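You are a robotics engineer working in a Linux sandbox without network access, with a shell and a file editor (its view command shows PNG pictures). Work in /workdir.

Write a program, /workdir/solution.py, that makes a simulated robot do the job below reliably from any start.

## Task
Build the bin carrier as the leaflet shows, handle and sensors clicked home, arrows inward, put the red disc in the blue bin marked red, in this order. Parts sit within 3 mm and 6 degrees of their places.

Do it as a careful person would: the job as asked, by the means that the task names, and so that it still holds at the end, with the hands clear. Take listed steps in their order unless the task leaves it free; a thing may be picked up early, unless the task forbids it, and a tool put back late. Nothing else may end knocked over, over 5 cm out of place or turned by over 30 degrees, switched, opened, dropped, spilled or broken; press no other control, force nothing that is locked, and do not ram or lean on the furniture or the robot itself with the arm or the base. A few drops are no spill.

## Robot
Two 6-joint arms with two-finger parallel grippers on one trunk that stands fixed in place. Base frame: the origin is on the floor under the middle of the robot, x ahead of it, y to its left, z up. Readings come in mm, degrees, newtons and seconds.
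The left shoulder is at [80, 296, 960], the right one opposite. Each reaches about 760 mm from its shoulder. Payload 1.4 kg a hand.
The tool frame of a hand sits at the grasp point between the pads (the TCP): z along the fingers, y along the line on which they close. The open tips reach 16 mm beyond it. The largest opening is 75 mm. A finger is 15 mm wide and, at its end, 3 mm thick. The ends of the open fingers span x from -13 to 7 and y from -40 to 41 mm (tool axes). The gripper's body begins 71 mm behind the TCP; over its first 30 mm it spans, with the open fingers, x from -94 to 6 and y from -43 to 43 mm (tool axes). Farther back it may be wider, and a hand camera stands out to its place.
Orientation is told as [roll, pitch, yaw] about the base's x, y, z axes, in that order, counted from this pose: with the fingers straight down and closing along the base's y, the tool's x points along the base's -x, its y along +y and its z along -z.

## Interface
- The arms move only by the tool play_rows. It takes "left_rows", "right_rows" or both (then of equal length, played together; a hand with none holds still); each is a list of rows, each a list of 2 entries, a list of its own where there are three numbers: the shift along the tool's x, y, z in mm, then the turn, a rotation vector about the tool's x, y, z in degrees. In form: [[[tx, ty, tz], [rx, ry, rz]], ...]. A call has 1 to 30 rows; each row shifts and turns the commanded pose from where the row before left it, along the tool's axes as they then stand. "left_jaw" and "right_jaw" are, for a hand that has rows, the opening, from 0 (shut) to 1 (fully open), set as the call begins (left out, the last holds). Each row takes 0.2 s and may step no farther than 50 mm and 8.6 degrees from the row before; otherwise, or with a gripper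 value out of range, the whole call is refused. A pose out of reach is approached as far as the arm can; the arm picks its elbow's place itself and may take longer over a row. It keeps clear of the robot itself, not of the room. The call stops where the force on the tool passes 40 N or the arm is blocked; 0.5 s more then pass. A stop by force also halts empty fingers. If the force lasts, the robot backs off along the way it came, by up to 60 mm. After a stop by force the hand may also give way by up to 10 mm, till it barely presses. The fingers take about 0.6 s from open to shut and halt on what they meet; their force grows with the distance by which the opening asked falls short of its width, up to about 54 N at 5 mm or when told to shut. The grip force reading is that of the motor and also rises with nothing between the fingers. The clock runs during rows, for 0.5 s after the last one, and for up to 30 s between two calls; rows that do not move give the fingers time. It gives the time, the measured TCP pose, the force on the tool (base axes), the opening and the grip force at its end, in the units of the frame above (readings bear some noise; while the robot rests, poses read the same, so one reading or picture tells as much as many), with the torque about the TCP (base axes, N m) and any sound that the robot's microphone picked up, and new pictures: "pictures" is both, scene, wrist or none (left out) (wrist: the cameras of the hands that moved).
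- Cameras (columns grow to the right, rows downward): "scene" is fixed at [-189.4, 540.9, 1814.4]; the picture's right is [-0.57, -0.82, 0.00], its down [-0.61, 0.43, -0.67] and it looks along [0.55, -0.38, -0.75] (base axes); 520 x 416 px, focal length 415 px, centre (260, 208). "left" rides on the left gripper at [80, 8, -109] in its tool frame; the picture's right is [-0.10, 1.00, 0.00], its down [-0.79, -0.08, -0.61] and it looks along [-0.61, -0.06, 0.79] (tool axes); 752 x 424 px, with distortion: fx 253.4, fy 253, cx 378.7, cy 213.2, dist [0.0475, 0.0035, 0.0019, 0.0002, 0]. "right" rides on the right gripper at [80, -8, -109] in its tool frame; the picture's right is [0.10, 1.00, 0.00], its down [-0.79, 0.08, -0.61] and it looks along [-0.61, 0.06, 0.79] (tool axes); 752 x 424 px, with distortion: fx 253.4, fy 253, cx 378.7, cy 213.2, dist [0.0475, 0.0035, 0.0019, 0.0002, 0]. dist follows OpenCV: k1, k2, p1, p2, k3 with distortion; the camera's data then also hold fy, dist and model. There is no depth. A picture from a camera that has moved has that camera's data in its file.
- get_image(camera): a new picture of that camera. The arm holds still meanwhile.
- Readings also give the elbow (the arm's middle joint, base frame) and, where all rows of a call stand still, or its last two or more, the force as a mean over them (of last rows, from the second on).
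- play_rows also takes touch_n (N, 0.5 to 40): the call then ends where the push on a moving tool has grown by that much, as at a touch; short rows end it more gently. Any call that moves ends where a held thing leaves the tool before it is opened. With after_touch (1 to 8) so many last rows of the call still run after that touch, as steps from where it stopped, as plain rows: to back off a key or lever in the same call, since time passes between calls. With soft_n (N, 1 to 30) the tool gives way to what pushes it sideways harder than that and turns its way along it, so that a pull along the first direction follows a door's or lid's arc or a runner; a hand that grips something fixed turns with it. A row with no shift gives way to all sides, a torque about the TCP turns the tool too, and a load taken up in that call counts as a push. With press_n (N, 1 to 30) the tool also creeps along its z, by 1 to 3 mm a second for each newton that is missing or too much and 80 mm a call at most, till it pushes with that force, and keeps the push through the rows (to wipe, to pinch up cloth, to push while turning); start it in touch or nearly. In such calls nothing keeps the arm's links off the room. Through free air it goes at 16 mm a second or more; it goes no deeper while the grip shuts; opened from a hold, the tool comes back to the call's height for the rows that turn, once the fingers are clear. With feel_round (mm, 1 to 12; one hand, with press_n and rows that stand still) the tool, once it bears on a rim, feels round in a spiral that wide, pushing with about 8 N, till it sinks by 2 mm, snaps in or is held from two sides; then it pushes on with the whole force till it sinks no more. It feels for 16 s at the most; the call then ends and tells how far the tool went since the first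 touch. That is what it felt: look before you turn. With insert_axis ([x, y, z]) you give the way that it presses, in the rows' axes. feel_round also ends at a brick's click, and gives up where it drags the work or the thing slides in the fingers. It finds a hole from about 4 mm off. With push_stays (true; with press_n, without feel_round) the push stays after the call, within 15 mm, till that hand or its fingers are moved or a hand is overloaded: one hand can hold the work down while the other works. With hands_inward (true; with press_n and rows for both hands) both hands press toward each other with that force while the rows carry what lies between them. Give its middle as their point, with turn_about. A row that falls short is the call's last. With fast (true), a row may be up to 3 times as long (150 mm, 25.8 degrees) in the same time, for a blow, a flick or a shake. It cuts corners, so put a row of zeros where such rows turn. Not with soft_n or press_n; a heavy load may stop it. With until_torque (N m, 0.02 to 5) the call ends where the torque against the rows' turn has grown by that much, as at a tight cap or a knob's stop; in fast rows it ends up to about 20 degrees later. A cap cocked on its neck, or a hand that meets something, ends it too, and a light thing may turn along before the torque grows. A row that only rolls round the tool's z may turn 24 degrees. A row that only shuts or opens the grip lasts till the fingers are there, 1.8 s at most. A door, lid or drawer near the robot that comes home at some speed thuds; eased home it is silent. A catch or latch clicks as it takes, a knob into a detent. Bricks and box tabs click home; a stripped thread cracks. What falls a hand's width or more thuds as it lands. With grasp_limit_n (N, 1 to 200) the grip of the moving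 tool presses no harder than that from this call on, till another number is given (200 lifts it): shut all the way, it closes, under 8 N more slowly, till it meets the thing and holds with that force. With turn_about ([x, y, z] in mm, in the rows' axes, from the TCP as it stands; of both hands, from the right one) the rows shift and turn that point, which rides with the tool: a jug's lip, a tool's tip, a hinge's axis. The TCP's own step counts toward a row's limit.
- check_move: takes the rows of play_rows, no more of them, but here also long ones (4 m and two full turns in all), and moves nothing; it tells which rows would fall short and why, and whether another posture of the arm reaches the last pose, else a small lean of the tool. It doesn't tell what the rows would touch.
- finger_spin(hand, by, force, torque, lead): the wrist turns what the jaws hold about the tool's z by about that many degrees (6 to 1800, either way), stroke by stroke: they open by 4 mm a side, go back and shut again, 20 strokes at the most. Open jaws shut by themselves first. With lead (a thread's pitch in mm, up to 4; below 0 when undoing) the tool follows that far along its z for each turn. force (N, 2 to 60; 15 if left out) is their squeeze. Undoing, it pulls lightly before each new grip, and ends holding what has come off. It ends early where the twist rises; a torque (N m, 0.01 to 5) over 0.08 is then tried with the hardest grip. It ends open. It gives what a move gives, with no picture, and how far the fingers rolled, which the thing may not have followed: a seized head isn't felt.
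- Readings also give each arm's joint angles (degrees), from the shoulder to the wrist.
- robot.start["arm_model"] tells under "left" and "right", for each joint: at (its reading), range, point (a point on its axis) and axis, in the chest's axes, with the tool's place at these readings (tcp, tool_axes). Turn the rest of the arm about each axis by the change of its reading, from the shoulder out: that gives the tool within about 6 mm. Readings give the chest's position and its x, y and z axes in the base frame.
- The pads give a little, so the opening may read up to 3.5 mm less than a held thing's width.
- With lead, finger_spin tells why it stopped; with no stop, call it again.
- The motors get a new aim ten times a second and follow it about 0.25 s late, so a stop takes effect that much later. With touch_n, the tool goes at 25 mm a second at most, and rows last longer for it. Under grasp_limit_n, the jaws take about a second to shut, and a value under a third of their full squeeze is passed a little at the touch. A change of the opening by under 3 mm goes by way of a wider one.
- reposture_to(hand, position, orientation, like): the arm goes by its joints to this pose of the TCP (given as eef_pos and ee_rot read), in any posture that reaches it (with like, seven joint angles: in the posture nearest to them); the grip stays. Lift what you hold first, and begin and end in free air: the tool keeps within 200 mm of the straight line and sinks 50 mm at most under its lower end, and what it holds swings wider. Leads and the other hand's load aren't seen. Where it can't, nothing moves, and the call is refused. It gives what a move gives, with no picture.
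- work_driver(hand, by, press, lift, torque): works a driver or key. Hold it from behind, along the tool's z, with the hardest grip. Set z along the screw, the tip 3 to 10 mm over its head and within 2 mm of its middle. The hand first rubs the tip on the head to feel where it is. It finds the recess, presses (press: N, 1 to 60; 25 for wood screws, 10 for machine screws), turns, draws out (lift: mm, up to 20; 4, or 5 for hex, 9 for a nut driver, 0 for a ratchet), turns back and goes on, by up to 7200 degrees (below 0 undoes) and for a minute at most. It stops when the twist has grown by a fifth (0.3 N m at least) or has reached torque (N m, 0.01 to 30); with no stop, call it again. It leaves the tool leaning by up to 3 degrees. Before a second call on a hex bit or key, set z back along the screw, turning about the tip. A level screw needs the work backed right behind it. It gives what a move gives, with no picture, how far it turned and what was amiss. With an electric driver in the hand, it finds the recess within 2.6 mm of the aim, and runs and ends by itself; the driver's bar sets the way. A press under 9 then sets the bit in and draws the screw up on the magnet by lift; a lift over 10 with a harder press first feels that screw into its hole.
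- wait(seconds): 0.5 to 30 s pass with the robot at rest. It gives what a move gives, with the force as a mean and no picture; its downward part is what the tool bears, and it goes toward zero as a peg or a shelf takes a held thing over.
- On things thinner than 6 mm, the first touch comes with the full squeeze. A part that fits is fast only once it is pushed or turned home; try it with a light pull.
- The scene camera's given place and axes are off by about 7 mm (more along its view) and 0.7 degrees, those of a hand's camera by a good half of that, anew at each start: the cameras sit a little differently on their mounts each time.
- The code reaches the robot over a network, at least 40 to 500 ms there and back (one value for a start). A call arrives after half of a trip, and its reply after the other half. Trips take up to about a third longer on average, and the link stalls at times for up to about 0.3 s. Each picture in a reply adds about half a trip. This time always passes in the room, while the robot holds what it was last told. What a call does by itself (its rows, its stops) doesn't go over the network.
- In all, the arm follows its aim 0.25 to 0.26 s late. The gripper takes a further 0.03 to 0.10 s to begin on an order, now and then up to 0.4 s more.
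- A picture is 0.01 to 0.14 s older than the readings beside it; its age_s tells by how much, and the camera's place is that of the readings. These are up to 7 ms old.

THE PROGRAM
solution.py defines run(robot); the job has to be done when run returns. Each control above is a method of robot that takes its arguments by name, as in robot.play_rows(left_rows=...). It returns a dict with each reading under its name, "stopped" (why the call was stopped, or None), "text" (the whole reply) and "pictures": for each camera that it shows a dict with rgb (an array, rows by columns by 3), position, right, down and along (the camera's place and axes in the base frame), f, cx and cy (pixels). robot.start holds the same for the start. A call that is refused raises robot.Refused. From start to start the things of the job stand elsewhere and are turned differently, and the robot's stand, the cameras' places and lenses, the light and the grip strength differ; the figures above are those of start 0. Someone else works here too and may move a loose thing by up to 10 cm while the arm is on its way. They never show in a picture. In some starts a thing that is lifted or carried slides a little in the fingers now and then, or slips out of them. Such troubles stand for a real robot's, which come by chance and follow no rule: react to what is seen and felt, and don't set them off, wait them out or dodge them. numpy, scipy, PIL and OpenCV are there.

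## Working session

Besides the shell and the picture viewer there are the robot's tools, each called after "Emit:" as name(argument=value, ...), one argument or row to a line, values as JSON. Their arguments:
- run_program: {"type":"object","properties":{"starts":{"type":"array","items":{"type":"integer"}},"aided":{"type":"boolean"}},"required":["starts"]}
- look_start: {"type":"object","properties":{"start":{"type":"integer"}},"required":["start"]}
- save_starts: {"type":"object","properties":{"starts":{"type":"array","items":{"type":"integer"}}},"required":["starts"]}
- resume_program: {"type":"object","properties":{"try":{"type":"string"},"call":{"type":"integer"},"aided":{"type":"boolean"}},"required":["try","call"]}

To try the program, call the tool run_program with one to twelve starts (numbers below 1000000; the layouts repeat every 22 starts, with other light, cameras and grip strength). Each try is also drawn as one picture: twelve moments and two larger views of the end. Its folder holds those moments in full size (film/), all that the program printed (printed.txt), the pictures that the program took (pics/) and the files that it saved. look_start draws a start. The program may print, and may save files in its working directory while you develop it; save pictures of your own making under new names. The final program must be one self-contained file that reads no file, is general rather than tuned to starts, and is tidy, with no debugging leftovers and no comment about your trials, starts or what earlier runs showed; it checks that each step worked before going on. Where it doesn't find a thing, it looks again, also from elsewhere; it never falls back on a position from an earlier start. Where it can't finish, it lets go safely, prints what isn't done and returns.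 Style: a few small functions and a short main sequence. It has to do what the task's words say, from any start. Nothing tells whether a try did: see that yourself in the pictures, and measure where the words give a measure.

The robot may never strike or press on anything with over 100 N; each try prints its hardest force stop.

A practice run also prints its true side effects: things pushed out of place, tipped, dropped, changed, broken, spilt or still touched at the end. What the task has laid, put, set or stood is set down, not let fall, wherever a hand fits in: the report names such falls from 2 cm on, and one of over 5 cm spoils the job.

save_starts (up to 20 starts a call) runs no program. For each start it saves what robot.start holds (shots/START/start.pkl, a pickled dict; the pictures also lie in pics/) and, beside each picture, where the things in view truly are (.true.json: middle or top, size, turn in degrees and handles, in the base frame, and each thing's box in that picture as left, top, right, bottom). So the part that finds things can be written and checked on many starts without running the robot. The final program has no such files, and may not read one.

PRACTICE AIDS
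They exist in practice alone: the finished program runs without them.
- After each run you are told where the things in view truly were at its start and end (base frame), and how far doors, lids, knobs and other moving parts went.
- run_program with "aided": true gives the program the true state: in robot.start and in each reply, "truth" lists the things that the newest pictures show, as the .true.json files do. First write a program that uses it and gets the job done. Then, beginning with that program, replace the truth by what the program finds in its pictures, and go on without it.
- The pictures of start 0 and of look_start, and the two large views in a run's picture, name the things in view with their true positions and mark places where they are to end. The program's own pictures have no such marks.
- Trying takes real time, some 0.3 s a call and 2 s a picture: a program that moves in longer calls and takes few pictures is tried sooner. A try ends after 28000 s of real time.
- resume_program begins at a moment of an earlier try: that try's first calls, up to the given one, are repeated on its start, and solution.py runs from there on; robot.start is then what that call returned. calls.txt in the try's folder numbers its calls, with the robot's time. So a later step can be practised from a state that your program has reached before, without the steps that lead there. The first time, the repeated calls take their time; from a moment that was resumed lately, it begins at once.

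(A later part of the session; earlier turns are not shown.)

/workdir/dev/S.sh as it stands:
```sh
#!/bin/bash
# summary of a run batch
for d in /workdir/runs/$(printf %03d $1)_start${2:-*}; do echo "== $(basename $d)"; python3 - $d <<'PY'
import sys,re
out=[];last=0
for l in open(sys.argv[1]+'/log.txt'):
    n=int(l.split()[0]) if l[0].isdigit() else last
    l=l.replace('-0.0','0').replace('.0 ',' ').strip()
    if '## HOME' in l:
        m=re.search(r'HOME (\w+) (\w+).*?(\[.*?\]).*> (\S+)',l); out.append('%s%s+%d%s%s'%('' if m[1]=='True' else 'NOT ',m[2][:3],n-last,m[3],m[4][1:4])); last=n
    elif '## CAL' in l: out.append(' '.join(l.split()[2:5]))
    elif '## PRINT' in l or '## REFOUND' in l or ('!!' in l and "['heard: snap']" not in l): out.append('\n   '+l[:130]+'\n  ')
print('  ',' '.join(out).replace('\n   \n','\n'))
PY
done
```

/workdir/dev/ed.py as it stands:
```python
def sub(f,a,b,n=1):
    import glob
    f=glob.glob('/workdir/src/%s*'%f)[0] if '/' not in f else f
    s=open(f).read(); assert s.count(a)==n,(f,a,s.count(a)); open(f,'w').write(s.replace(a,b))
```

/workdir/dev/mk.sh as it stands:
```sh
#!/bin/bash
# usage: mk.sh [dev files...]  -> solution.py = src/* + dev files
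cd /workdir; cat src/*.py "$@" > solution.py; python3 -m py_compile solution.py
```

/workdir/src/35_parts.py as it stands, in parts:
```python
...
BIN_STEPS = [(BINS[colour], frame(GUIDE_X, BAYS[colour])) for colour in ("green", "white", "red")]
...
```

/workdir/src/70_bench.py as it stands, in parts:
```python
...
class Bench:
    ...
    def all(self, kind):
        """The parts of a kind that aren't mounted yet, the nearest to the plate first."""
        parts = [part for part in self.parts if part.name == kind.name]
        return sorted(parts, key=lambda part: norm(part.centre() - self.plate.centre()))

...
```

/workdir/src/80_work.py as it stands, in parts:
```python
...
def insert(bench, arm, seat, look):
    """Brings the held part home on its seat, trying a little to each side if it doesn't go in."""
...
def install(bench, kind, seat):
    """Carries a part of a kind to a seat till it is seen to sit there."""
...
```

```bash
cd /workdir && dev/S.sh 23; grep -E 'PLAN|CLIP' runs/023_start27/log.txt | cut -c1-150 | head -50; grep 'lay\.' runs/023_start27/log.txt | cut -c1-170
```

```text
== 023_start27
   
   180 ## REFOUND green bin <459.8 303.4 857.3 -0.2 -0.4 -3.7> 0.89/279
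   180 ## PRINT Trying again: the green bin has been moved
   182 ## REFOUND shield <551.6 427.3 855.9 0 0 -1.3> 0.52/81
   shi+260[-0.1 0.8 0.1].85 sen+25[-0.2 0.4 -0.1].99 sen+21[-0.2 0 -0.1].99 sen+21[-0.1 -0.1 -0.1].99 han+25[-0.2 0.1 -0.1].87 gre+28[1.6 0.5 0.5].83 whi+29[1.4 1.1 0.4].82 red+25[1.1 0.3 0.3].84 
   458 ## REFOUND disc <401.5 105.6 870.3 -5.7 0.5 -90.8> 0.99/68
   dis+24[-4.1 -2.9 -5.7].99 gre+3[1.5 0.5 0.6].87 whi+2[1.1 1 0.9].85 red+2[0.9 0.2 0.9].78
174 ## PLAN t=287 cpu=1 0 left shield [<0.0 -70.0 62.0 0.0 15.0 -90.0> 3] <554.0 434.2 855.2 -0.1 -0.1 -2.5> <483.7 -20.0 862.0 0.0 -0.0 -179.9>
182 ## PLAN t=311 cpu=7 3.0 left green bin [<-10.0 47.5 70.0 0.0 -20.0 0.0> 10] <460.0 302.8 856.4 -0.0 -0.4 -3.5> <431.6 292.9 856.0 -0.0 -0.0 -1.3>
201 ## PLAN t=336 cpu=9 0 left shield [<0.0 -70.0 62.0 0.0 15.0 -90.0> 3] <551.9 426.7 855.7 -0.0 -0.0 -1.3> <483.7 -20.0 862.0 0.0 -0.0 -179.9>
260 ## PLAN t=430 cpu=17 3.0 right sensor [<-5.0 0.0 21.0 0.0 -20.0 0.0> 30] <402.3 -515.2 855.9 -0.0 0.0 0.9> <328.6 103.9 862.0 -0.0 0.0 0.1>
285 ## PLAN t=476 cpu=21 3.0 right sensor [<-5.0 0.0 21.0 0.0 -10.0 0.0> 30] <357.5 -514.9 856.1 -0.0 0.0 0.6> <328.7 -20.1 862.0 -0.0 0.0 0.1>
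306 ## PLAN t=514 cpu=24 3.0 right sensor [<-5.0 0.0 21.0 0.0 -10.0 0.0> 30] <450.4 -513.6 855.6 -0.0 -0.0 1.0> <328.8 -144.1 862.1 -0.0 0.0 0.1>
327 ## PLAN t=548 cpu=27 3.0 right handle [<-0.0 -8.0 39.0 0.0 -20.0 90.0> 16] <404.8 -634.6 856.3 0.0 0.0 -90.5> <304.7 -20.1 862.0 -0.0 0.0 0.1>
352 ## PLAN t=594 cpu=30 2.5 left green bin [<-10.0 47.5 70.0 0.0 -30.0 0.0> 10] <432.3 292.0 857.1 -0.0 -0.0 -1.2> <405.8 -144.0 862.1 -0.0 0.0 0.1>
380 ## PLAN t=639 cpu=34 3.0 left white bin [<-10.0 47.5 70.0 0.0 -20.0 0.0> 10] <435.5 438.3 856.6 -0.0 -0.0 -2.4> <405.7 -20.0 862.0 -0.0 0.0 0.1>
409 ## PLAN t=687 cpu=38 3.0 left red bin [<-10.0 47.5 70.0 0.0 -30.0 0.0> 10] <440.1 573.4 856.3 -0.0 0.0 -2.0> <405.5 104.0 862.0 -0.0 0.0 0.1>
434 ## PLAN t=729 cpu=41 3.0 right disc [<-3.6 0.0 16.0 0.0 -10.0 0.0> 39] <402.2 -578.7 888.1 -0.0 0.1 -19.4> <405.5 108.5 876.0 0.0 -17.0 90.1>
194     carry.lay.travel l <422.7 341.6 966.0 -0.2 -19.9 -1.5> w 9.1 F [2.3 0.5 -0.8] off [0.3 0.7 38.7 -0.1 0.5 -0.3]
196     lay.settle.move l <423.1 342.3 949.5 -0.4 -20.3 -1.2> w 9.1 F [1.0 -0.7 0.6] off [1.4 1.4 22.3 -0.1 0.0 -0.1]
197     lay.settle.move l <423.3 342.1 931.0 -0.3 -20.5 -1.2> w 9.1 F [0.4 -0.4 0.7] off [1.9 1.4 3.8 -0.1 -0.2 -0.0]
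198     lay.settle.move l <422.4 341.3 928.4 -0.3 -20.5 -1.2> w 9.1 F [2.0 1.9 2.6] off [1.0 0.6 1.2 -0.1 -0.2 -0.0]
446     carry.lay.travel r <405.9 100.4 939.2 -0.4 -29.7 90.8> w 38.9 F [-6.7 -6.7 -3.1] off [0.6 -0.2 52.3 1.7 -1.5 -0.3]
448     lay.settle.move r <404.7 98.6 906.4 2.1 -26.4 90.0> w 38.9 F [6.7 6.1 1.2] off [-1.0 -2.5 19.0 -0.7 0.7 -0.1]
449     lay.settle.move r <406.0 101.8 914.1 1.0 -27.4 90.6> w 38.9 F [8.5 7.5 1.9] off [0.4 0.9 26.7 0.3 -0.2 0.0]
450     lay.settle.move r <405.9 100.5 888.6 1.3 -27.1 90.4> w 38.9 F [-4.4 -3.2 -0.7] off [0.3 -0.4 1.2 0.0 0.0 -0.1]
```

```bash
cd /workdir && for f in runs/0{16,18,21,22,23}_*/log.txt; do awk -v f=$f '/HOME True disc/{p=1} p&&/HOME.*bin/{gsub(/[\[\]]/,""); printf "%s%.1f ", ($4=="True"?"":"NOT"), sqrt($7*$7+$8*$8+$9*$9)} END{print substr(f,6,12)}' $f; done | column -c 200; echo; grep -h 'HOME False' runs/0{16,18,21,22,23}_*/log.txt | cut -c1-110
```

```text
458 ## HOME False green bin [-1.3 0.6 3.0] <9.3 -123.4 3.0 0.1 -0.1 0.3> 0.93/194
491 ## HOME False white bin [0.0 -0.3 2.8] <10.6 -0.3 2.8 0.1 -0.2 0.0> 0.88/133
521 ## HOME False white bin [2.1 -0.6 1.3] <12.7 -0.6 1.3 0.0 -0.0 0.2> 0.73/141
554 ## HOME False white bin [2.1 -0.3 1.3] <12.7 -0.3 1.3 0.0 -0.0 -0.0> 0.78/149
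589 ## HOME False red bin [1.0 -1.2 2.6] <11.6 122.8 2.6 0.2 -0.4 0.3> 0.89/164
461 ## HOME False green bin [-1.0 2.1 3.1] <9.6 -121.9 3.1 0.0 -0.1 -0.1> 0.75/197
496 ## HOME False white bin [-0.4 0.1 3.2] <10.2 0.1 3.2 0.1 -0.2 -0.1> 0.76/147
527 ## HOME False white bin [2.2 -0.3 2.0] <12.8 -0.3 2.0 0.0 -0.0 0.8> 0.65/147
559 ## HOME False white bin [1.9 -0.7 2.1] <12.5 -0.7 2.1 0.0 -0.1 0.8> 0.69/155
590 ## HOME False white bin [0.1 0.7 4.3] <10.7 0.7 4.3 -0.0 -1.1 0.3> 0.99/164
621 ## HOME False white bin [1.7 0.5 1.8] <12.3 0.5 1.8 0.0 -0.0 1.1> 0.63/150
653 ## HOME False white bin [0.7 0.7 2.1] <11.3 0.7 2.1 0.0 -0.1 0.9> 0.67/152
684 ## HOME False white bin [1.2 1.0 2.0] <11.8 1.0 2.0 0.0 -0.0 0.8> 0.64/151
716 ## HOME False white bin [2.2 -0.4 2.2] <12.8 -0.4 2.2 0.0 -0.1 0.2> 0.69/163
745 ## HOME False white bin [2.7 1.6 1.8] <13.3 1.6 1.8 0.0 -0.0 0.2> 0.61/146
778 ## HOME False white bin [2.5 -0.0 2.2] <13.1 -0.0 2.2 0.0 -0.1 0.2> 0.70/159
453 ## HOME False green bin [1.1 0.1 2.2] <11.7 -123.9 2.2 0.1 -0.1 0.0> 0.73/207
481 ## HOME False white bin [1.4 -1.2 3.0] <12.0 -1.2 3.0 0.1 -0.2 0.1> 0.69/183
432 ## HOME False red bin [1.6 -0.3 1.6] <12.2 123.7 1.6 0.0 -0.0 -0.1> 0.74/178
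489 ## HOME False green bin [0.6 0.7 3.0] <11.2 -123.3 3.0 0.0 -0.1 -0.2> 0.71/199
519 ## HOME False white bin [-0.7 -0.7 2.8] <9.9 -0.7 2.8 0.1 -0.2 0.4> 0.75/170
550 ## HOME False red bin [0.2 -1.0 2.6] <10.8 123.0 2.6 0.0 -0.2 -0.1> 0.90/189
420 ## HOME False red bin [2.2 -1.4 0.6] <12.8 122.6 0.6 0.0 -0.0 -0.2> 0.72/179
453 ## HOME False red bin [1.6 1.5 0.3] <12.2 125.5 0.3 -0.0 -0.0 -0.6> 0.90/190
516 ## HOME False green bin [-0.8 -0.6 3.1] <9.8 -124.6 3.1 0.0 -0.1 -0.2> 0.80/217
549 ## HOME False green bin [2.1 0.3 1.0] <12.7 -123.7 1.0 0.0 -0.0 -0.1> 0.69/194
581 ## HOME False white bin [-1.0 -0.1 2.8] <9.6 -0.1 2.8 0.2 -0.3 0.3> 0.77/181
611 ## HOME False white bin [1.5 -0.3 2.1] <12.1 -0.3 2.1 0.0 -0.1 0.1> 0.74/185
643 ## HOME False red bin [0.7 0.2 2.3] <11.3 124.2 2.3 0.0 -0.4 -0.5> 0.85/196
392 ## HOME False white bin [-2.4 1.5 0.6] <8.2 1.5 0.6 0.0 -0.0 0.1> 0.81/172
283 ## HOME False shield [10.2 -0.9 -0.2] <98.8 -0.9 -0.2 0.1 0.1 -178.9> 0.85/72
596 ## HOME False red bin [1.7 -1.6 1.3] <12.3 122.4 1.3 0.0 -0.0 0.0> 0.78/222
247 ## HOME False shield [-3.6 0.7 0.2] <85.0 0.7 0.2 0.0 0.0 -178.9> 0.83/107
377 ## HOME False shield [4.6 0.5 -0.0] <93.2 0.5 -0.0 0.0 0.0 -178.3> 0.71/63
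440 ## HOME False shield [3.5 -3.4 0.2] <92.1 -3.4 0.2 0.0 -0.0 -178.8> 0.72/104
504 ## HOME False shield [4.3 -0.7 -0.0] <92.9 -0.7 -0.0 0.0 0.0 -178.4> 0.71/62
669 ## HOME False shield [3.7 -0.4 0.2] <92.3 -0.4 0.2 0.0 -0.0 -178.7> 0.75/113
738 ## HOME False shield [-4.4 -3.0 -0.0] <84.2 -3.0 -0.0 -0.0 0.1 179.8> 0.49/110
251 ## HOME False shield [4.2 -0.2 0.1] <92.8 -0.2 0.1 -0.0 -0.0 -178.5> 0.78/68
518 ## HOME False red bin [1.7 -1.4 0.8] <12.3 122.6 0.8 0.0 -0.0 0.0> 0.85/214
411 ## HOME False white bin [-3.4 -0.2 0.4] <7.2 -0.2 0.4 0.0 -0.0 -0.2> 0.83/171
462 ## HOME False white bin [2.1 0.9 0.4] <12.7 0.9 0.4 0.0 -0.0 0.3> 0.81/178
577 ## HOME False red bin [3.3 -1.4 2.4] <13.9 122.6 2.4 3.8 0.8 -1.0> 0.85/194
459 ## HOME False red bin [2.0 -1.0 0.2] <12.6 123.0 0.2 0.0 -0.0 0.1> 0.80/171bash: column: command not found
```

```bash
cd /workdir && for f in runs/0{18,21,22,23}_*/log.txt; do awk -v f=$f '/HOME True disc/{p=1} p&&/HOME.*bin/{gsub(/[\[\]]/,""); printf "%s%.1f ", ($4=="True"?"":"NOT"), sqrt($7*$7+$8*$8+$9*$9)} END{printf "%s | ", substr(f,6,12)}' $f; done; echo; grep 'HOME False shield' runs/0{16,18,21,22,23}_*/log.txt | cut -c1-70
```

```text
1.1 1.3 1.5 018_start10/ | 1.3 1.5 1.8 018_start11/ | 1.0 1.7 1.3 018_start15/ | 1.6 1.5 1.5 018_start16/ | 1.3 0.8 1.9 018_start17/ | 1.8 1.5 NOT2.7 2.1 018_start18/ | 018_start19/ | 018_start8/l | 1.2 1.3 1.4 021_start19/ | 1.2 1.1 0.9 021_start23/ | 021_start27/ | 1.0 1.7 2.2 021_start30/ | 1.7 1.7 NOT2.3 1.5 021_start35/ | 021_start40/ | 1.2 1.2 1.9 021_start48/ | 1.3 1.3 1.5 021_start7/l | 1.5 0.8 1.6 022_start27/ | 0.9 2.0 NOT4.3 1.7 022_start40/ | 0.6 1.2 1.7 022_start51/ | 0.7 0.8 1.9 022_start55/ | 2.0 1.6 2.0 022_start63/ | 1.4 1.6 1.5 022_start7/l | 1.7 1.7 1.3 023_start27/ | 
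runs/018_start18/log.txt:283 ## HOME False shield [10.2 -0.9 -0.2] <98
runs/018_start19/log.txt:247 ## HOME False shield [-3.6 0.7 0.2] <85.0
runs/018_start19/log.txt:377 ## HOME False shield [4.6 0.5 -0.0] <93.2
runs/018_start19/log.txt:440 ## HOME False shield [3.5 -3.4 0.2] <92.1
runs/018_start19/log.txt:504 ## HOME False shield [4.3 -0.7 -0.0] <92.
runs/018_start19/log.txt:669 ## HOME False shield [3.7 -0.4 0.2] <92.3
runs/018_start19/log.txt:738 ## HOME False shield [-4.4 -3.0 -0.0] <84
runs/018_start8/log.txt:251 ## HOME False shield [4.2 -0.2 0.1] <92.8 
```

```bash
cd /workdir && python3 - <<'E'
import sys; sys.path.insert(0,'dev')
from ed import sub
sub('80','''def run(robot):''','''def check_bins(bench):
    """Looks whether the bins still stand within the tolerance, and puts right one that doesn't."""
    for kind, seat in BIN_STEPS:
        bench.all(kind)[0].slack = TOLERANCE
        install(bench, kind, bench.plate.pose @ seat)


def run(robot):''')
sub('80','''STEPS + BIN_STEPS:
            install(bench, kind, bench.plate.pose @ seat)
            steps = steps[1:]
''','''STEPS:
            install(bench, kind, bench.plate.pose @ seat)
            steps = steps[1:]
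        check_bins(bench)
''')
sub('35','''Grip = collections''','''TOLERANCE = 3.0
Grip = collections''')
E
dev/mk.sh dev/log.py; sed -i "s/elif '## PRINT' in l or/elif '## PRINT' in l or '## CLIP' in l or/; s/or '## REFOUND' in l or/or ('## REFOUND' in l and 'disc' not in l) or/" dev/S.sh
```

```text
(no output)
```

Emit:
run_program(
  starts=[66,67,68,69,70,72,74,75],
  aided=true,
)

```text
start 66: the program ran to its end; ended at 800 s after 479 calls; force stops 0; side effects: none; picture: runs/024_start66/film.png
truly, at the start (base frame, mm): carrier plate middle [512.0, -5.0, 876.0], turned -90.0 degrees; bin guide middle [407.0, -293.0, 866.0], turned -88.0 degrees; bin guide middle [409.0, -345.0, 866.0], turned -88.0 degrees; bin guide middle [411.0, -397.0, 866.0], turned -88.0 degrees; bin guide middle [413.0, -449.0, 866.0], turned -88.0 degrees; splash shield middle [552.0, 432.0, 906.0], turned -90.0 degrees; carrier bin middle [434.0, 569.0, 895.0], turned -90.0 degrees; carrier bin middle [435.0, 432.0, 895.0], turned -90.0 degrees; carrier bin middle [435.0, 295.0, 895.0], turned -90.0 degrees; bin sensor middle [369.0, -508.0, 865.0], turned -88.0 degrees; bin sensor middle [415.0, -506.0, 865.0], turned -88.0 degrees; bin sensor middle [461.0, -505.0, 865.0], turned -88.0 degrees; pull handle middle [419.0, -626.0, 876.0], turned 2.0 degrees; red disc middle [417.0, -570.0, 890.0], turned 92.0 degrees; blue bin marked red top [442.0, 569.0, 859.0], turned -90.0 degrees; guide parts tray middle [413.0, -458.0, 869.0], turned -88.0 degrees
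truly, at the end (base frame, mm): carrier plate middle [386.0, -6.0, 876.0], turned -90.0 degrees; bin guide middle [396.0, 180.0, 872.0], turned -90.0 degrees; bin guide middle [396.0, 56.0, 872.0], turned -90.0 degrees; bin guide middle [396.0, -68.0, 872.0], turned -90.0 degrees; bin guide middle [396.0, -192.0, 872.0], turned -90.0 degrees; splash shield middle [474.0, -6.0, 912.0], turned 90.0 degrees; carrier bin middle [397.0, 117.0, 901.0], turned -90.0 degrees; carrier bin middle [396.0, -5.0, 901.0], turned -90.0 degrees; carrier bin middle [398.0, -129.0, 901.0], turned -90.0 degrees; bin sensor middle [319.0, 118.0, 871.0], turned -90.0 degrees; bin sensor middle [319.0, -6.0, 871.0], turned -90.0 degrees; bin sensor middle [319.0, -130.0, 871.0], turned -90.0 degrees; pull handle middle [295.0, -6.0, 882.0], turned 90.0 degrees; red disc middle [397.0, 120.0, 867.0], turned -138.0 degrees; blue bin marked red top [404.0, 117.0, 865.0], turned -90.0 degrees; guide parts tray middle [413.0, -458.0, 869.0], turned -88.0 degrees
Trying again: the white bin is not where it was

start 67: the program ran to its end; ended at 793 s after 476 calls; force stops 0; side effects: none; picture: runs/024_start67/film.png
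truly, at the start (base frame, mm): carrier plate middle [531.0, -15.0, 876.0], turned -86.0 degrees; bin guide middle [411.0, -286.0, 866.0], turned -95.0 degrees; bin guide middle [407.0, -338.0, 866.0], turned -95.0 degrees; bin guide middle [403.0, -390.0, 866.0], turned -95.0 degrees; bin guide middle [399.0, -442.0, 866.0], turned -95.0 degrees; splash shield middle [569.0, 417.0, 906.0], turned -92.0 degrees; carrier bin middle [456.0, 558.0, 895.0], turned -92.0 degrees; carrier bin middle [451.0, 421.0, 895.0], turned -92.0 degrees; carrier bin middle [447.0, 284.0, 895.0], turned -92.0 degrees; bin sensor middle [348.0, -495.0, 865.0], turned -95.0 degrees; bin sensor middle [394.0, -499.0, 865.0], turned -95.0 degrees; bin sensor middle [440.0, -502.0, 865.0], turned -95.0 degrees; pull handle middle [385.0, -618.0, 876.0], turned -5.0 degrees; red disc middle [389.0, -563.0, 890.0], turned 85.0 degrees; blue bin marked red top [464.0, 558.0, 859.0], turned -92.0 degrees; guide parts tray middle [398.0, -451.0, 869.0], turned -95.0 degrees
truly, at the end (base frame, mm): carrier plate middle [408.0, -15.0, 876.0], turned -89.0 degrees; bin guide middle [416.0, 172.0, 872.0], turned -89.0 degrees; bin guide middle [418.0, 47.0, 872.0], turned -89.0 degrees; bin guide middle [419.0, -77.0, 872.0], turned -89.0 degrees; bin guide middle [420.0, -201.0, 872.0], turned -89.0 degrees; splash shield middle [497.0, -15.0, 912.0], turned 91.0 degrees; carrier bin middle [418.0, 110.0, 901.0], turned -89.0 degrees; carrier bin middle [419.0, -13.0, 901.0], turned -89.0 degrees; carrier bin middle [421.0, -137.0, 901.0], turned -89.0 degrees; bin sensor middle [340.0, 108.0, 871.0], turned -89.0 degrees; bin sensor middle [341.0, -16.0, 871.0], turned -89.0 degrees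; bin sensor middle [343.0, -139.0, 871.0], turned -90.0 degrees; pull handle middle [317.0, -16.0, 882.0], turned 91.0 degrees; red disc middle [415.0, 110.0, 867.0], turned -173.0 degrees; blue bin marked red top [425.0, 110.0, 865.0], turned -89.0 degrees; guide parts tray middle [398.0, -451.0, 869.0], turned -95.0 degrees
truly, parts that move: second cupboard door turns from 0 (shut) to 110 (open) degrees: 0 at the start, 0 to 0 on the way, 0 at the end; top machine drawer slides from 0 (shut) to 360 (open) mm: 0 at the start, 0 to 0 on the way, 0 at the end

start 68: the program ran to its end; ended at 933 s after 477 calls; force stops 1, the hardest at 40 N; side effects: none; picture: runs/024_start68/film.png
truly, at the start (base frame, mm): carrier plate middle [538.0, -13.0, 876.0], turned -94.0 degrees; bin guide middle [415.0, -278.0, 866.0], turned -93.0 degrees; bin guide middle [413.0, -329.0, 866.0], turned -93.0 degrees; bin guide middle [410.0, -381.0, 866.0], turned -93.0 degrees; bin guide middle [408.0, -433.0, 866.0], turned -93.0 degrees; splash shield middle [557.0, 440.0, 906.0], turned -84.0 degrees; carrier bin middle [426.0, 564.0, 895.0], turned -84.0 degrees; carrier bin middle [440.0, 427.0, 895.0], turned -84.0 degrees; carrier bin middle [454.0, 291.0, 895.0], turned -84.0 degrees; bin sensor middle [359.0, -488.0, 865.0], turned -93.0 degrees; bin sensor middle [405.0, -490.0, 865.0], turned -93.0 degrees; bin sensor middle [451.0, -493.0, 865.0], turned -93.0 degrees; pull handle middle [399.0, -610.0, 876.0], turned -3.0 degrees; red disc middle [402.0, -554.0, 890.0], turned 87.0 degrees; blue bin marked red top [434.0, 564.0, 859.0], turned -84.0 degrees; guide parts tray middle [407.0, -442.0, 869.0], turned -93.0 degrees
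truly, at the end (base frame, mm): carrier plate middle [395.0, -12.0, 876.0], turned -90.0 degrees; bin guide middle [403.0, 174.0, 872.0], turned -89.0 degrees; bin guide middle [404.0, 50.0, 872.0], turned -89.0 degrees; bin guide middle [405.0, -74.0, 872.0], turned -89.0 degrees; bin guide middle [407.0, -198.0, 872.0], turned -89.0 degrees; splash shield middle [483.0, -11.0, 912.0], turned 90.0 degrees; carrier bin middle [404.0, 111.0, 901.0], turned -90.0 degrees; carrier bin middle [405.0, -11.0, 901.0], turned -89.0 degrees; carrier bin middle [408.0, -135.0, 901.0], turned -89.0 degrees; bin sensor middle [327.0, 112.0, 871.0], turned -89.0 degrees; bin sensor middle [328.0, -12.0, 871.0], turned -89.0 degrees; bin sensor middle [329.0, -137.0, 871.0], turned -89.0 degrees; pull handle middle [304.0, -13.0, 882.0], turned 91.0 degrees; red disc middle [402.0, 111.0, 867.0], turned -174.0 degrees; blue bin marked red top [412.0, 111.0, 865.0], turned -90.0 degrees; guide parts tray middle [407.0, -442.0, 869.0], turned -93.0 degrees

start 69: the program ran to its end; ended at 784 s after 478 calls; force stops 0; side effects: none; picture: runs/024_start69/film.png
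truly, at the start (base frame, mm): carrier plate middle [483.0, -11.0, 876.0], turned -97.0 degrees; bin guide middle [385.0, -274.0, 866.0], turned -89.0 degrees; bin guide middle [386.0, -326.0, 866.0], turned -89.0 degrees; bin guide middle [387.0, -378.0, 866.0], turned -89.0 degrees; bin guide middle [387.0, -430.0, 866.0], turned -89.0 degrees; splash shield middle [557.0, 435.0, 906.0], turned -89.0 degrees; carrier bin middle [438.0, 571.0, 895.0], turned -89.0 degrees; carrier bin middle [439.0, 434.0, 895.0], turned -89.0 degrees; carrier bin middle [440.0, 297.0, 895.0], turned -89.0 degrees; bin sensor middle [342.0, -487.0, 865.0], turned -89.0 degrees; pull handle middle [390.0, -607.0, 876.0], turned 1.0 degrees; red disc middle [389.0, -551.0, 890.0], turned 91.0 degrees; guide parts tray middle [387.0, -439.0, 869.0], turned -89.0 degrees; bin kit tray middle [470.0, 434.0, 866.0], turned -89.0 degrees; top machine drawer middle [429.0, -545.0, 692.0], slid to 0.0 (shut 0.0, open 360.0); carrier leaflet middle [613.0, -465.0, 983.0], turned -89.0 degrees
truly, at the end (base frame, mm): carrier plate middle [386.0, -12.0, 876.0], turned -90.0 degrees; bin guide middle [395.0, 174.0, 872.0], turned -90.0 degrees; bin guide middle [395.0, 50.0, 872.0], turned -90.0 degrees; bin guide middle [396.0, -74.0, 872.0], turned -90.0 degrees; bin guide middle [397.0, -198.0, 872.0], turned -90.0 degrees; splash shield middle [474.0, -12.0, 912.0], turned 90.0 degrees; carrier bin middle [397.0, 111.0, 901.0], turned -90.0 degrees; carrier bin middle [397.0, -12.0, 901.0], turned -90.0 degrees; carrier bin middle [397.0, -135.0, 901.0], turned -90.0 degrees; bin sensor middle [319.0, -136.0, 871.0], turned -90.0 degrees; bin sensor middle [319.0, 112.0, 871.0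], turned -89.0 degrees; bin sensor middle [319.0, -12.0, 871.0], turned -89.0 degrees; pull handle middle [295.0, -12.0, 882.0], turned 90.0 degrees; red disc middle [396.0, 113.0, 867.0], turned 167.0 degrees; blue bin marked red top [405.0, 111.0, 865.0], turned -90.0 degrees; guide parts tray middle [387.0, -439.0, 869.0], turned -89.0 degrees
truly, parts that move: top machine drawer slides from 0 (shut) to 360 (open) mm: 0 at the start, 0 to 0 on the way, 0 at the end; bin drawer slides from 0 (shut) to 170 (open) mm: 0 at the start, 0 to 0 on the way, 0 at the end; second cupboard door turns from 0 (shut) to 110 (open) degrees: 0 at the start, 0 to 0 on the way, 0 at the end; lower machine drawer slides from 0 (shut) to 360 (open) mm: 0 at the start, 0 to 0 on the way, 0 at the end

start 70: the program ran to its end; ended at 798 s after 481 calls; force stops 0; side effects: none; picture: runs/024_start70/film.png
truly, at the start (base frame, mm): carrier plate middle [523.0, -13.0, 876.0], turned -86.0 degrees; bin guide middle [389.0, -282.0, 866.0], turned -91.0 degrees; bin guide middle [388.0, -334.0, 866.0], turned -91.0 degrees; bin guide middle [387.0, -386.0, 866.0], turned -91.0 degrees; bin guide middle [386.0, -438.0, 866.0], turned -91.0 degrees; splash shield middle [567.0, 441.0, 906.0], turned -85.0 degrees; carrier bin middle [437.0, 567.0, 895.0], turned -85.0 degrees; carrier bin middle [450.0, 430.0, 895.0], turned -85.0 degrees; carrier bin middle [462.0, 294.0, 895.0], turned -85.0 degrees; bin sensor middle [340.0, -495.0, 865.0], turned -91.0 degrees; bin sensor middle [386.0, -495.0, 865.0], turned -91.0 degrees; bin sensor middle [432.0, -496.0, 865.0], turned -91.0 degrees; pull handle middle [384.0, -615.0, 876.0], turned -1.0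 degrees; red disc middle [385.0, -559.0, 890.0], turned 89.0 degrees; blue bin marked red top [445.0, 567.0, 859.0], turned -85.0 degrees; guide parts tray middle [386.0, -447.0, 869.0], turned -91.0 degrees
truly, at the end (base frame, mm): carrier plate middle [389.0, -12.0, 876.0], turned -89.0 degrees; bin guide middle [397.0, 174.0, 872.0], turned -89.0 degrees; bin guide middle [398.0, 50.0, 872.0], turned -90.0 degrees; bin guide middle [399.0, -75.0, 872.0], turned -89.0 degrees; bin guide middle [401.0, -198.0, 872.0], turned -89.0 degrees; splash shield middle [477.0, -12.0, 912.0], turned 91.0 degrees; carrier bin middle [399.0, 110.0, 901.0], turned -90.0 degrees; carrier bin middle [399.0, -12.0, 901.0], turned -89.0 degrees; carrier bin middle [402.0, -137.0, 901.0], turned -89.0 degrees; bin sensor middle [321.0, 111.0, 871.0], turned -88.0 degrees; bin sensor middle [322.0, -13.0, 871.0], turned -89.0 degrees; bin sensor middle [323.0, -137.0, 872.0], turned -90.0 degrees; pull handle middle [298.0, -13.0, 882.0], turned 91.0 degrees; red disc middle [396.0, 111.0, 867.0], turned -169.0 degrees; blue bin marked red top [407.0, 111.0, 865.0], turned -90.0 degrees; guide parts tray middle [386.0, -447.0, 869.0], turned -91.0 degrees

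start 72: the program ran to its end; ended at 962 s after 471 calls; force stops 0; side effects: none; picture: runs/024_start72/film.png
truly, at the start (base frame, mm): carrier plate middle [457.0, -19.0, 876.0], turned -86.0 degrees; bin guide middle [392.0, -278.0, 866.0], turned -90.0 degrees; bin guide middle [391.0, -330.0, 866.0], turned -90.0 degrees; bin guide middle [391.0, -382.0, 866.0], turned -90.0 degrees; bin guide middle [391.0, -434.0, 866.0], turned -90.0 degrees; splash shield middle [585.0, 416.0, 906.0], turned -89.0 degrees; carrier bin middle [464.0, 550.0, 895.0], turned -89.0 degrees; carrier bin middle [467.0, 413.0, 895.0], turned -89.0 degrees; carrier bin middle [470.0, 276.0, 895.0], turned -89.0 degrees; bin sensor middle [345.0, -491.0, 865.0], turned -90.0 degrees; bin sensor middle [391.0, -491.0, 865.0], turned -90.0 degrees; bin sensor middle [437.0, -491.0, 865.0], turned -90.0 degrees; pull handle middle [391.0, -611.0, 876.0], turned 0.0 degrees; red disc middle [391.0, -555.0, 890.0], turned 90.0 degrees; blue bin marked red top [471.0, 550.0, 859.0], turned -89.0 degrees; guide parts tray middle [391.0, -443.0, 869.0], turned -90.0 degrees
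truly, at the end (base frame, mm): carrier plate middle [404.0, -14.0, 876.0], turned -89.0 degrees; bin guide middle [412.0, 172.0, 872.0], turned -89.0 degrees; bin guide middle [413.0, 47.0, 872.0], turned -90.0 degrees; bin guide middle [415.0, -76.0, 872.0], turned -89.0 degrees; bin guide middle [416.0, -200.0, 872.0], turned -89.0 degrees; splash shield middle [492.0, -13.0, 912.0], turned 91.0 degrees; carrier bin middle [414.0, 108.0, 901.0], turned -90.0 degrees; carrier bin middle [415.0, -14.0, 901.0], turned -90.0 degrees; carrier bin middle [417.0, -138.0, 901.0], turned -89.0 degrees; bin sensor middle [339.0, -139.0, 871.0], turned -88.0 degrees; bin sensor middle [336.0, 109.0, 871.0], turned -89.0 degrees; bin sensor middle [337.0, -15.0, 871.0], turned -88.0 degrees; pull handle middle [313.0, -15.0, 882.0], turned 91.0 degrees; red disc middle [412.0, 107.0, 867.0], turned 172.0 degrees; blue bin marked red top [422.0, 108.0, 865.0], turned -90.0 degrees; guide parts tray middle [391.0, -443.0, 869.0], turned -90.0 degrees
truly, parts that move: second cupboard door turns from 0 (shut) to 110 (open) degrees: 0 at the start, 0 to 0 on the way, 0 at the end; top machine drawer slides from 0 (shut) to 360 (open) mm: 0 at the start, 0 to 0 on the way, 0 at the end
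Trying again: the white bin has been moved

start 74: the program ran to its end; ended at 1306 s after 616 calls; force stops 0; side effects: none; picture: runs/024_start74/film.png
truly, at the start (base frame, mm): carrier plate middle [456.0, 1.0, 876.0], turned -89.0 degrees; bin guide middle [407.0, -267.0, 866.0], turned -88.0 degrees; bin guide middle [409.0, -319.0, 866.0], turned -88.0 degrees; bin guide middle [411.0, -371.0, 866.0], turned -88.0 degrees; bin guide middle [413.0, -423.0, 866.0], turned -88.0 degrees; splash shield middle [553.0, 435.0, 906.0], turned -87.0 degrees; carrier bin middle [427.0, 566.0, 895.0], turned -87.0 degrees; carrier bin middle [435.0, 429.0, 895.0], turned -87.0 degrees; carrier bin middle [443.0, 292.0, 895.0], turned -87.0 degrees; bin sensor middle [369.0, -482.0, 865.0], turned -88.0 degrees; bin sensor middle [415.0, -480.0, 865.0], turned -88.0 degrees; bin sensor middle [461.0, -478.0, 865.0], turned -88.0 degrees; pull handle middle [420.0, -600.0, 876.0], turned 2.0 degrees; red disc middle [418.0, -544.0, 890.0], turned 92.0 degrees; blue bin marked red top [435.0, 566.0, 859.0], turned -87.0 degrees; guide parts tray middle [413.0, -432.0, 869.0], turned -88.0 degrees
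truly, at the end (base frame, mm): carrier plate middle [407.0, -6.0, 876.0], turned -89.0 degrees; bin guide middle [415.0, 180.0, 872.0], turned -89.0 degrees; bin guide middle [416.0, 57.0, 872.0], turned -89.0 degrees; bin guide middle [418.0, -67.0, 872.0], turned -89.0 degrees; bin guide middle [419.0, -192.0, 872.0], turned -89.0 degrees; splash shield middle [495.0, -5.0, 912.0], turned 91.0 degrees; carrier bin middle [184.0, 835.0, 39.0], turned 52.0 degrees; carrier bin middle [418.0, -5.0, 901.0], turned -89.0 degrees; carrier bin middle [418.0, -129.0, 901.0], turned -89.0 degrees; bin sensor middle [341.0, -130.0, 871.0], turned -89.0 degrees; bin sensor middle [339.0, 118.0, 871.0], turned -89.0 degrees; bin sensor middle [340.0, -6.0, 871.0], turned -89.0 degrees; pull handle middle [316.0, -7.0, 882.0], turned 91.0 degrees; red disc middle [418.0, -544.0, 890.0], turned 92.0 degrees; guide parts tray middle [413.0, -432.0, 869.0], turned -88.0 degrees; bin kit tray middle [465.0, 430.0, 866.0], turned -87.0 degrees
Trying again: the guide is not where it was
Trying again: stopped in row 7 (left hand): the held thing left the tool; the commanded pose is now the measured one
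Trying again: not found: red bin
Trying again: not found: red bin
Trying again: not found: red bin
Trying again: not found: red bin
Trying again: not found: red bin
Trying again: not found: red bin
Trying again: not found: red bin
Trying again: not found: red bin
Trying again: not found: red bin
Stopped: the red bin could not be put in its place. Not done: red bin, disc

start 75: the program ran to its end; ended at 927 s after 533 calls; force stops 0; side effects: none; picture: runs/024_start75/film.png
truly, at the start (base frame, mm): carrier plate middle [524.0, -6.0, 876.0], turned -92.0 degrees; bin guide middle [416.0, -290.0, 866.0], turned -91.0 degrees; bin guide middle [416.0, -342.0, 866.0], turned -91.0 degrees; bin guide middle [415.0, -394.0, 866.0], turned -91.0 degrees; bin guide middle [414.0, -446.0, 866.0], turned -91.0 degrees; splash shield middle [563.0, 417.0, 906.0], turned -90.0 degrees; carrier bin middle [447.0, 555.0, 895.0], turned -90.0 degrees; carrier bin middle [446.0, 418.0, 895.0], turned -90.0 degrees; carrier bin middle [445.0, 281.0, 895.0], turned -90.0 degrees; bin sensor middle [367.0, -502.0, 865.0], turned -91.0 degrees; bin sensor middle [413.0, -503.0, 865.0], turned -91.0 degrees; bin sensor middle [459.0, -504.0, 865.0], turned -91.0 degrees; pull handle middle [411.0, -623.0, 876.0], turned -1.0 degrees; red disc middle [412.0, -567.0, 890.0], turned 89.0 degrees; blue bin marked red top [454.0, 555.0, 859.0], turned -90.0 degrees; guide parts tray middle [414.0, -455.0, 869.0], turned -91.0 degrees
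truly, at the end (base frame, mm): carrier plate middle [401.0, -7.0, 876.0], turned -90.0 degrees; bin guide middle [411.0, 179.0, 872.0], turned -90.0 degrees; bin guide middle [411.0, 55.0, 872.0], turned -90.0 degrees; bin guide middle [411.0, -69.0, 872.0], turned -90.0 degrees; bin guide middle [412.0, -193.0, 872.0], turned -90.0 degrees; splash shield middle [489.0, -8.0, 912.0], turned 90.0 degrees; carrier bin middle [412.0, 116.0, 901.0], turned -90.0 degrees; carrier bin middle [411.0, -8.0, 901.0], turned -90.0 degrees; carrier bin middle [414.0, -131.0, 901.0], turned -90.0 degrees; bin sensor middle [334.0, 117.0, 871.0], turned -89.0 degrees; bin sensor middle [334.0, -7.0, 871.0], turned -90.0 degrees; bin sensor middle [334.0, -131.0, 871.0], turned -89.0 degrees; pull handle middle [310.0, -7.0, 882.0], turned 90.0 degrees; red disc middle [412.0, 115.0, 867.0], turned -177.0 degrees; blue bin marked red top [420.0, 116.0, 865.0], turned -90.0 degrees; guide parts tray middle [414.0, -455.0, 869.0], turned -91.0 degrees
Trying again: the guide is not where it was
Trying again: stopped in row 11 (right hand): the held thing left the tool; the commanded pose is now the measured one
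```

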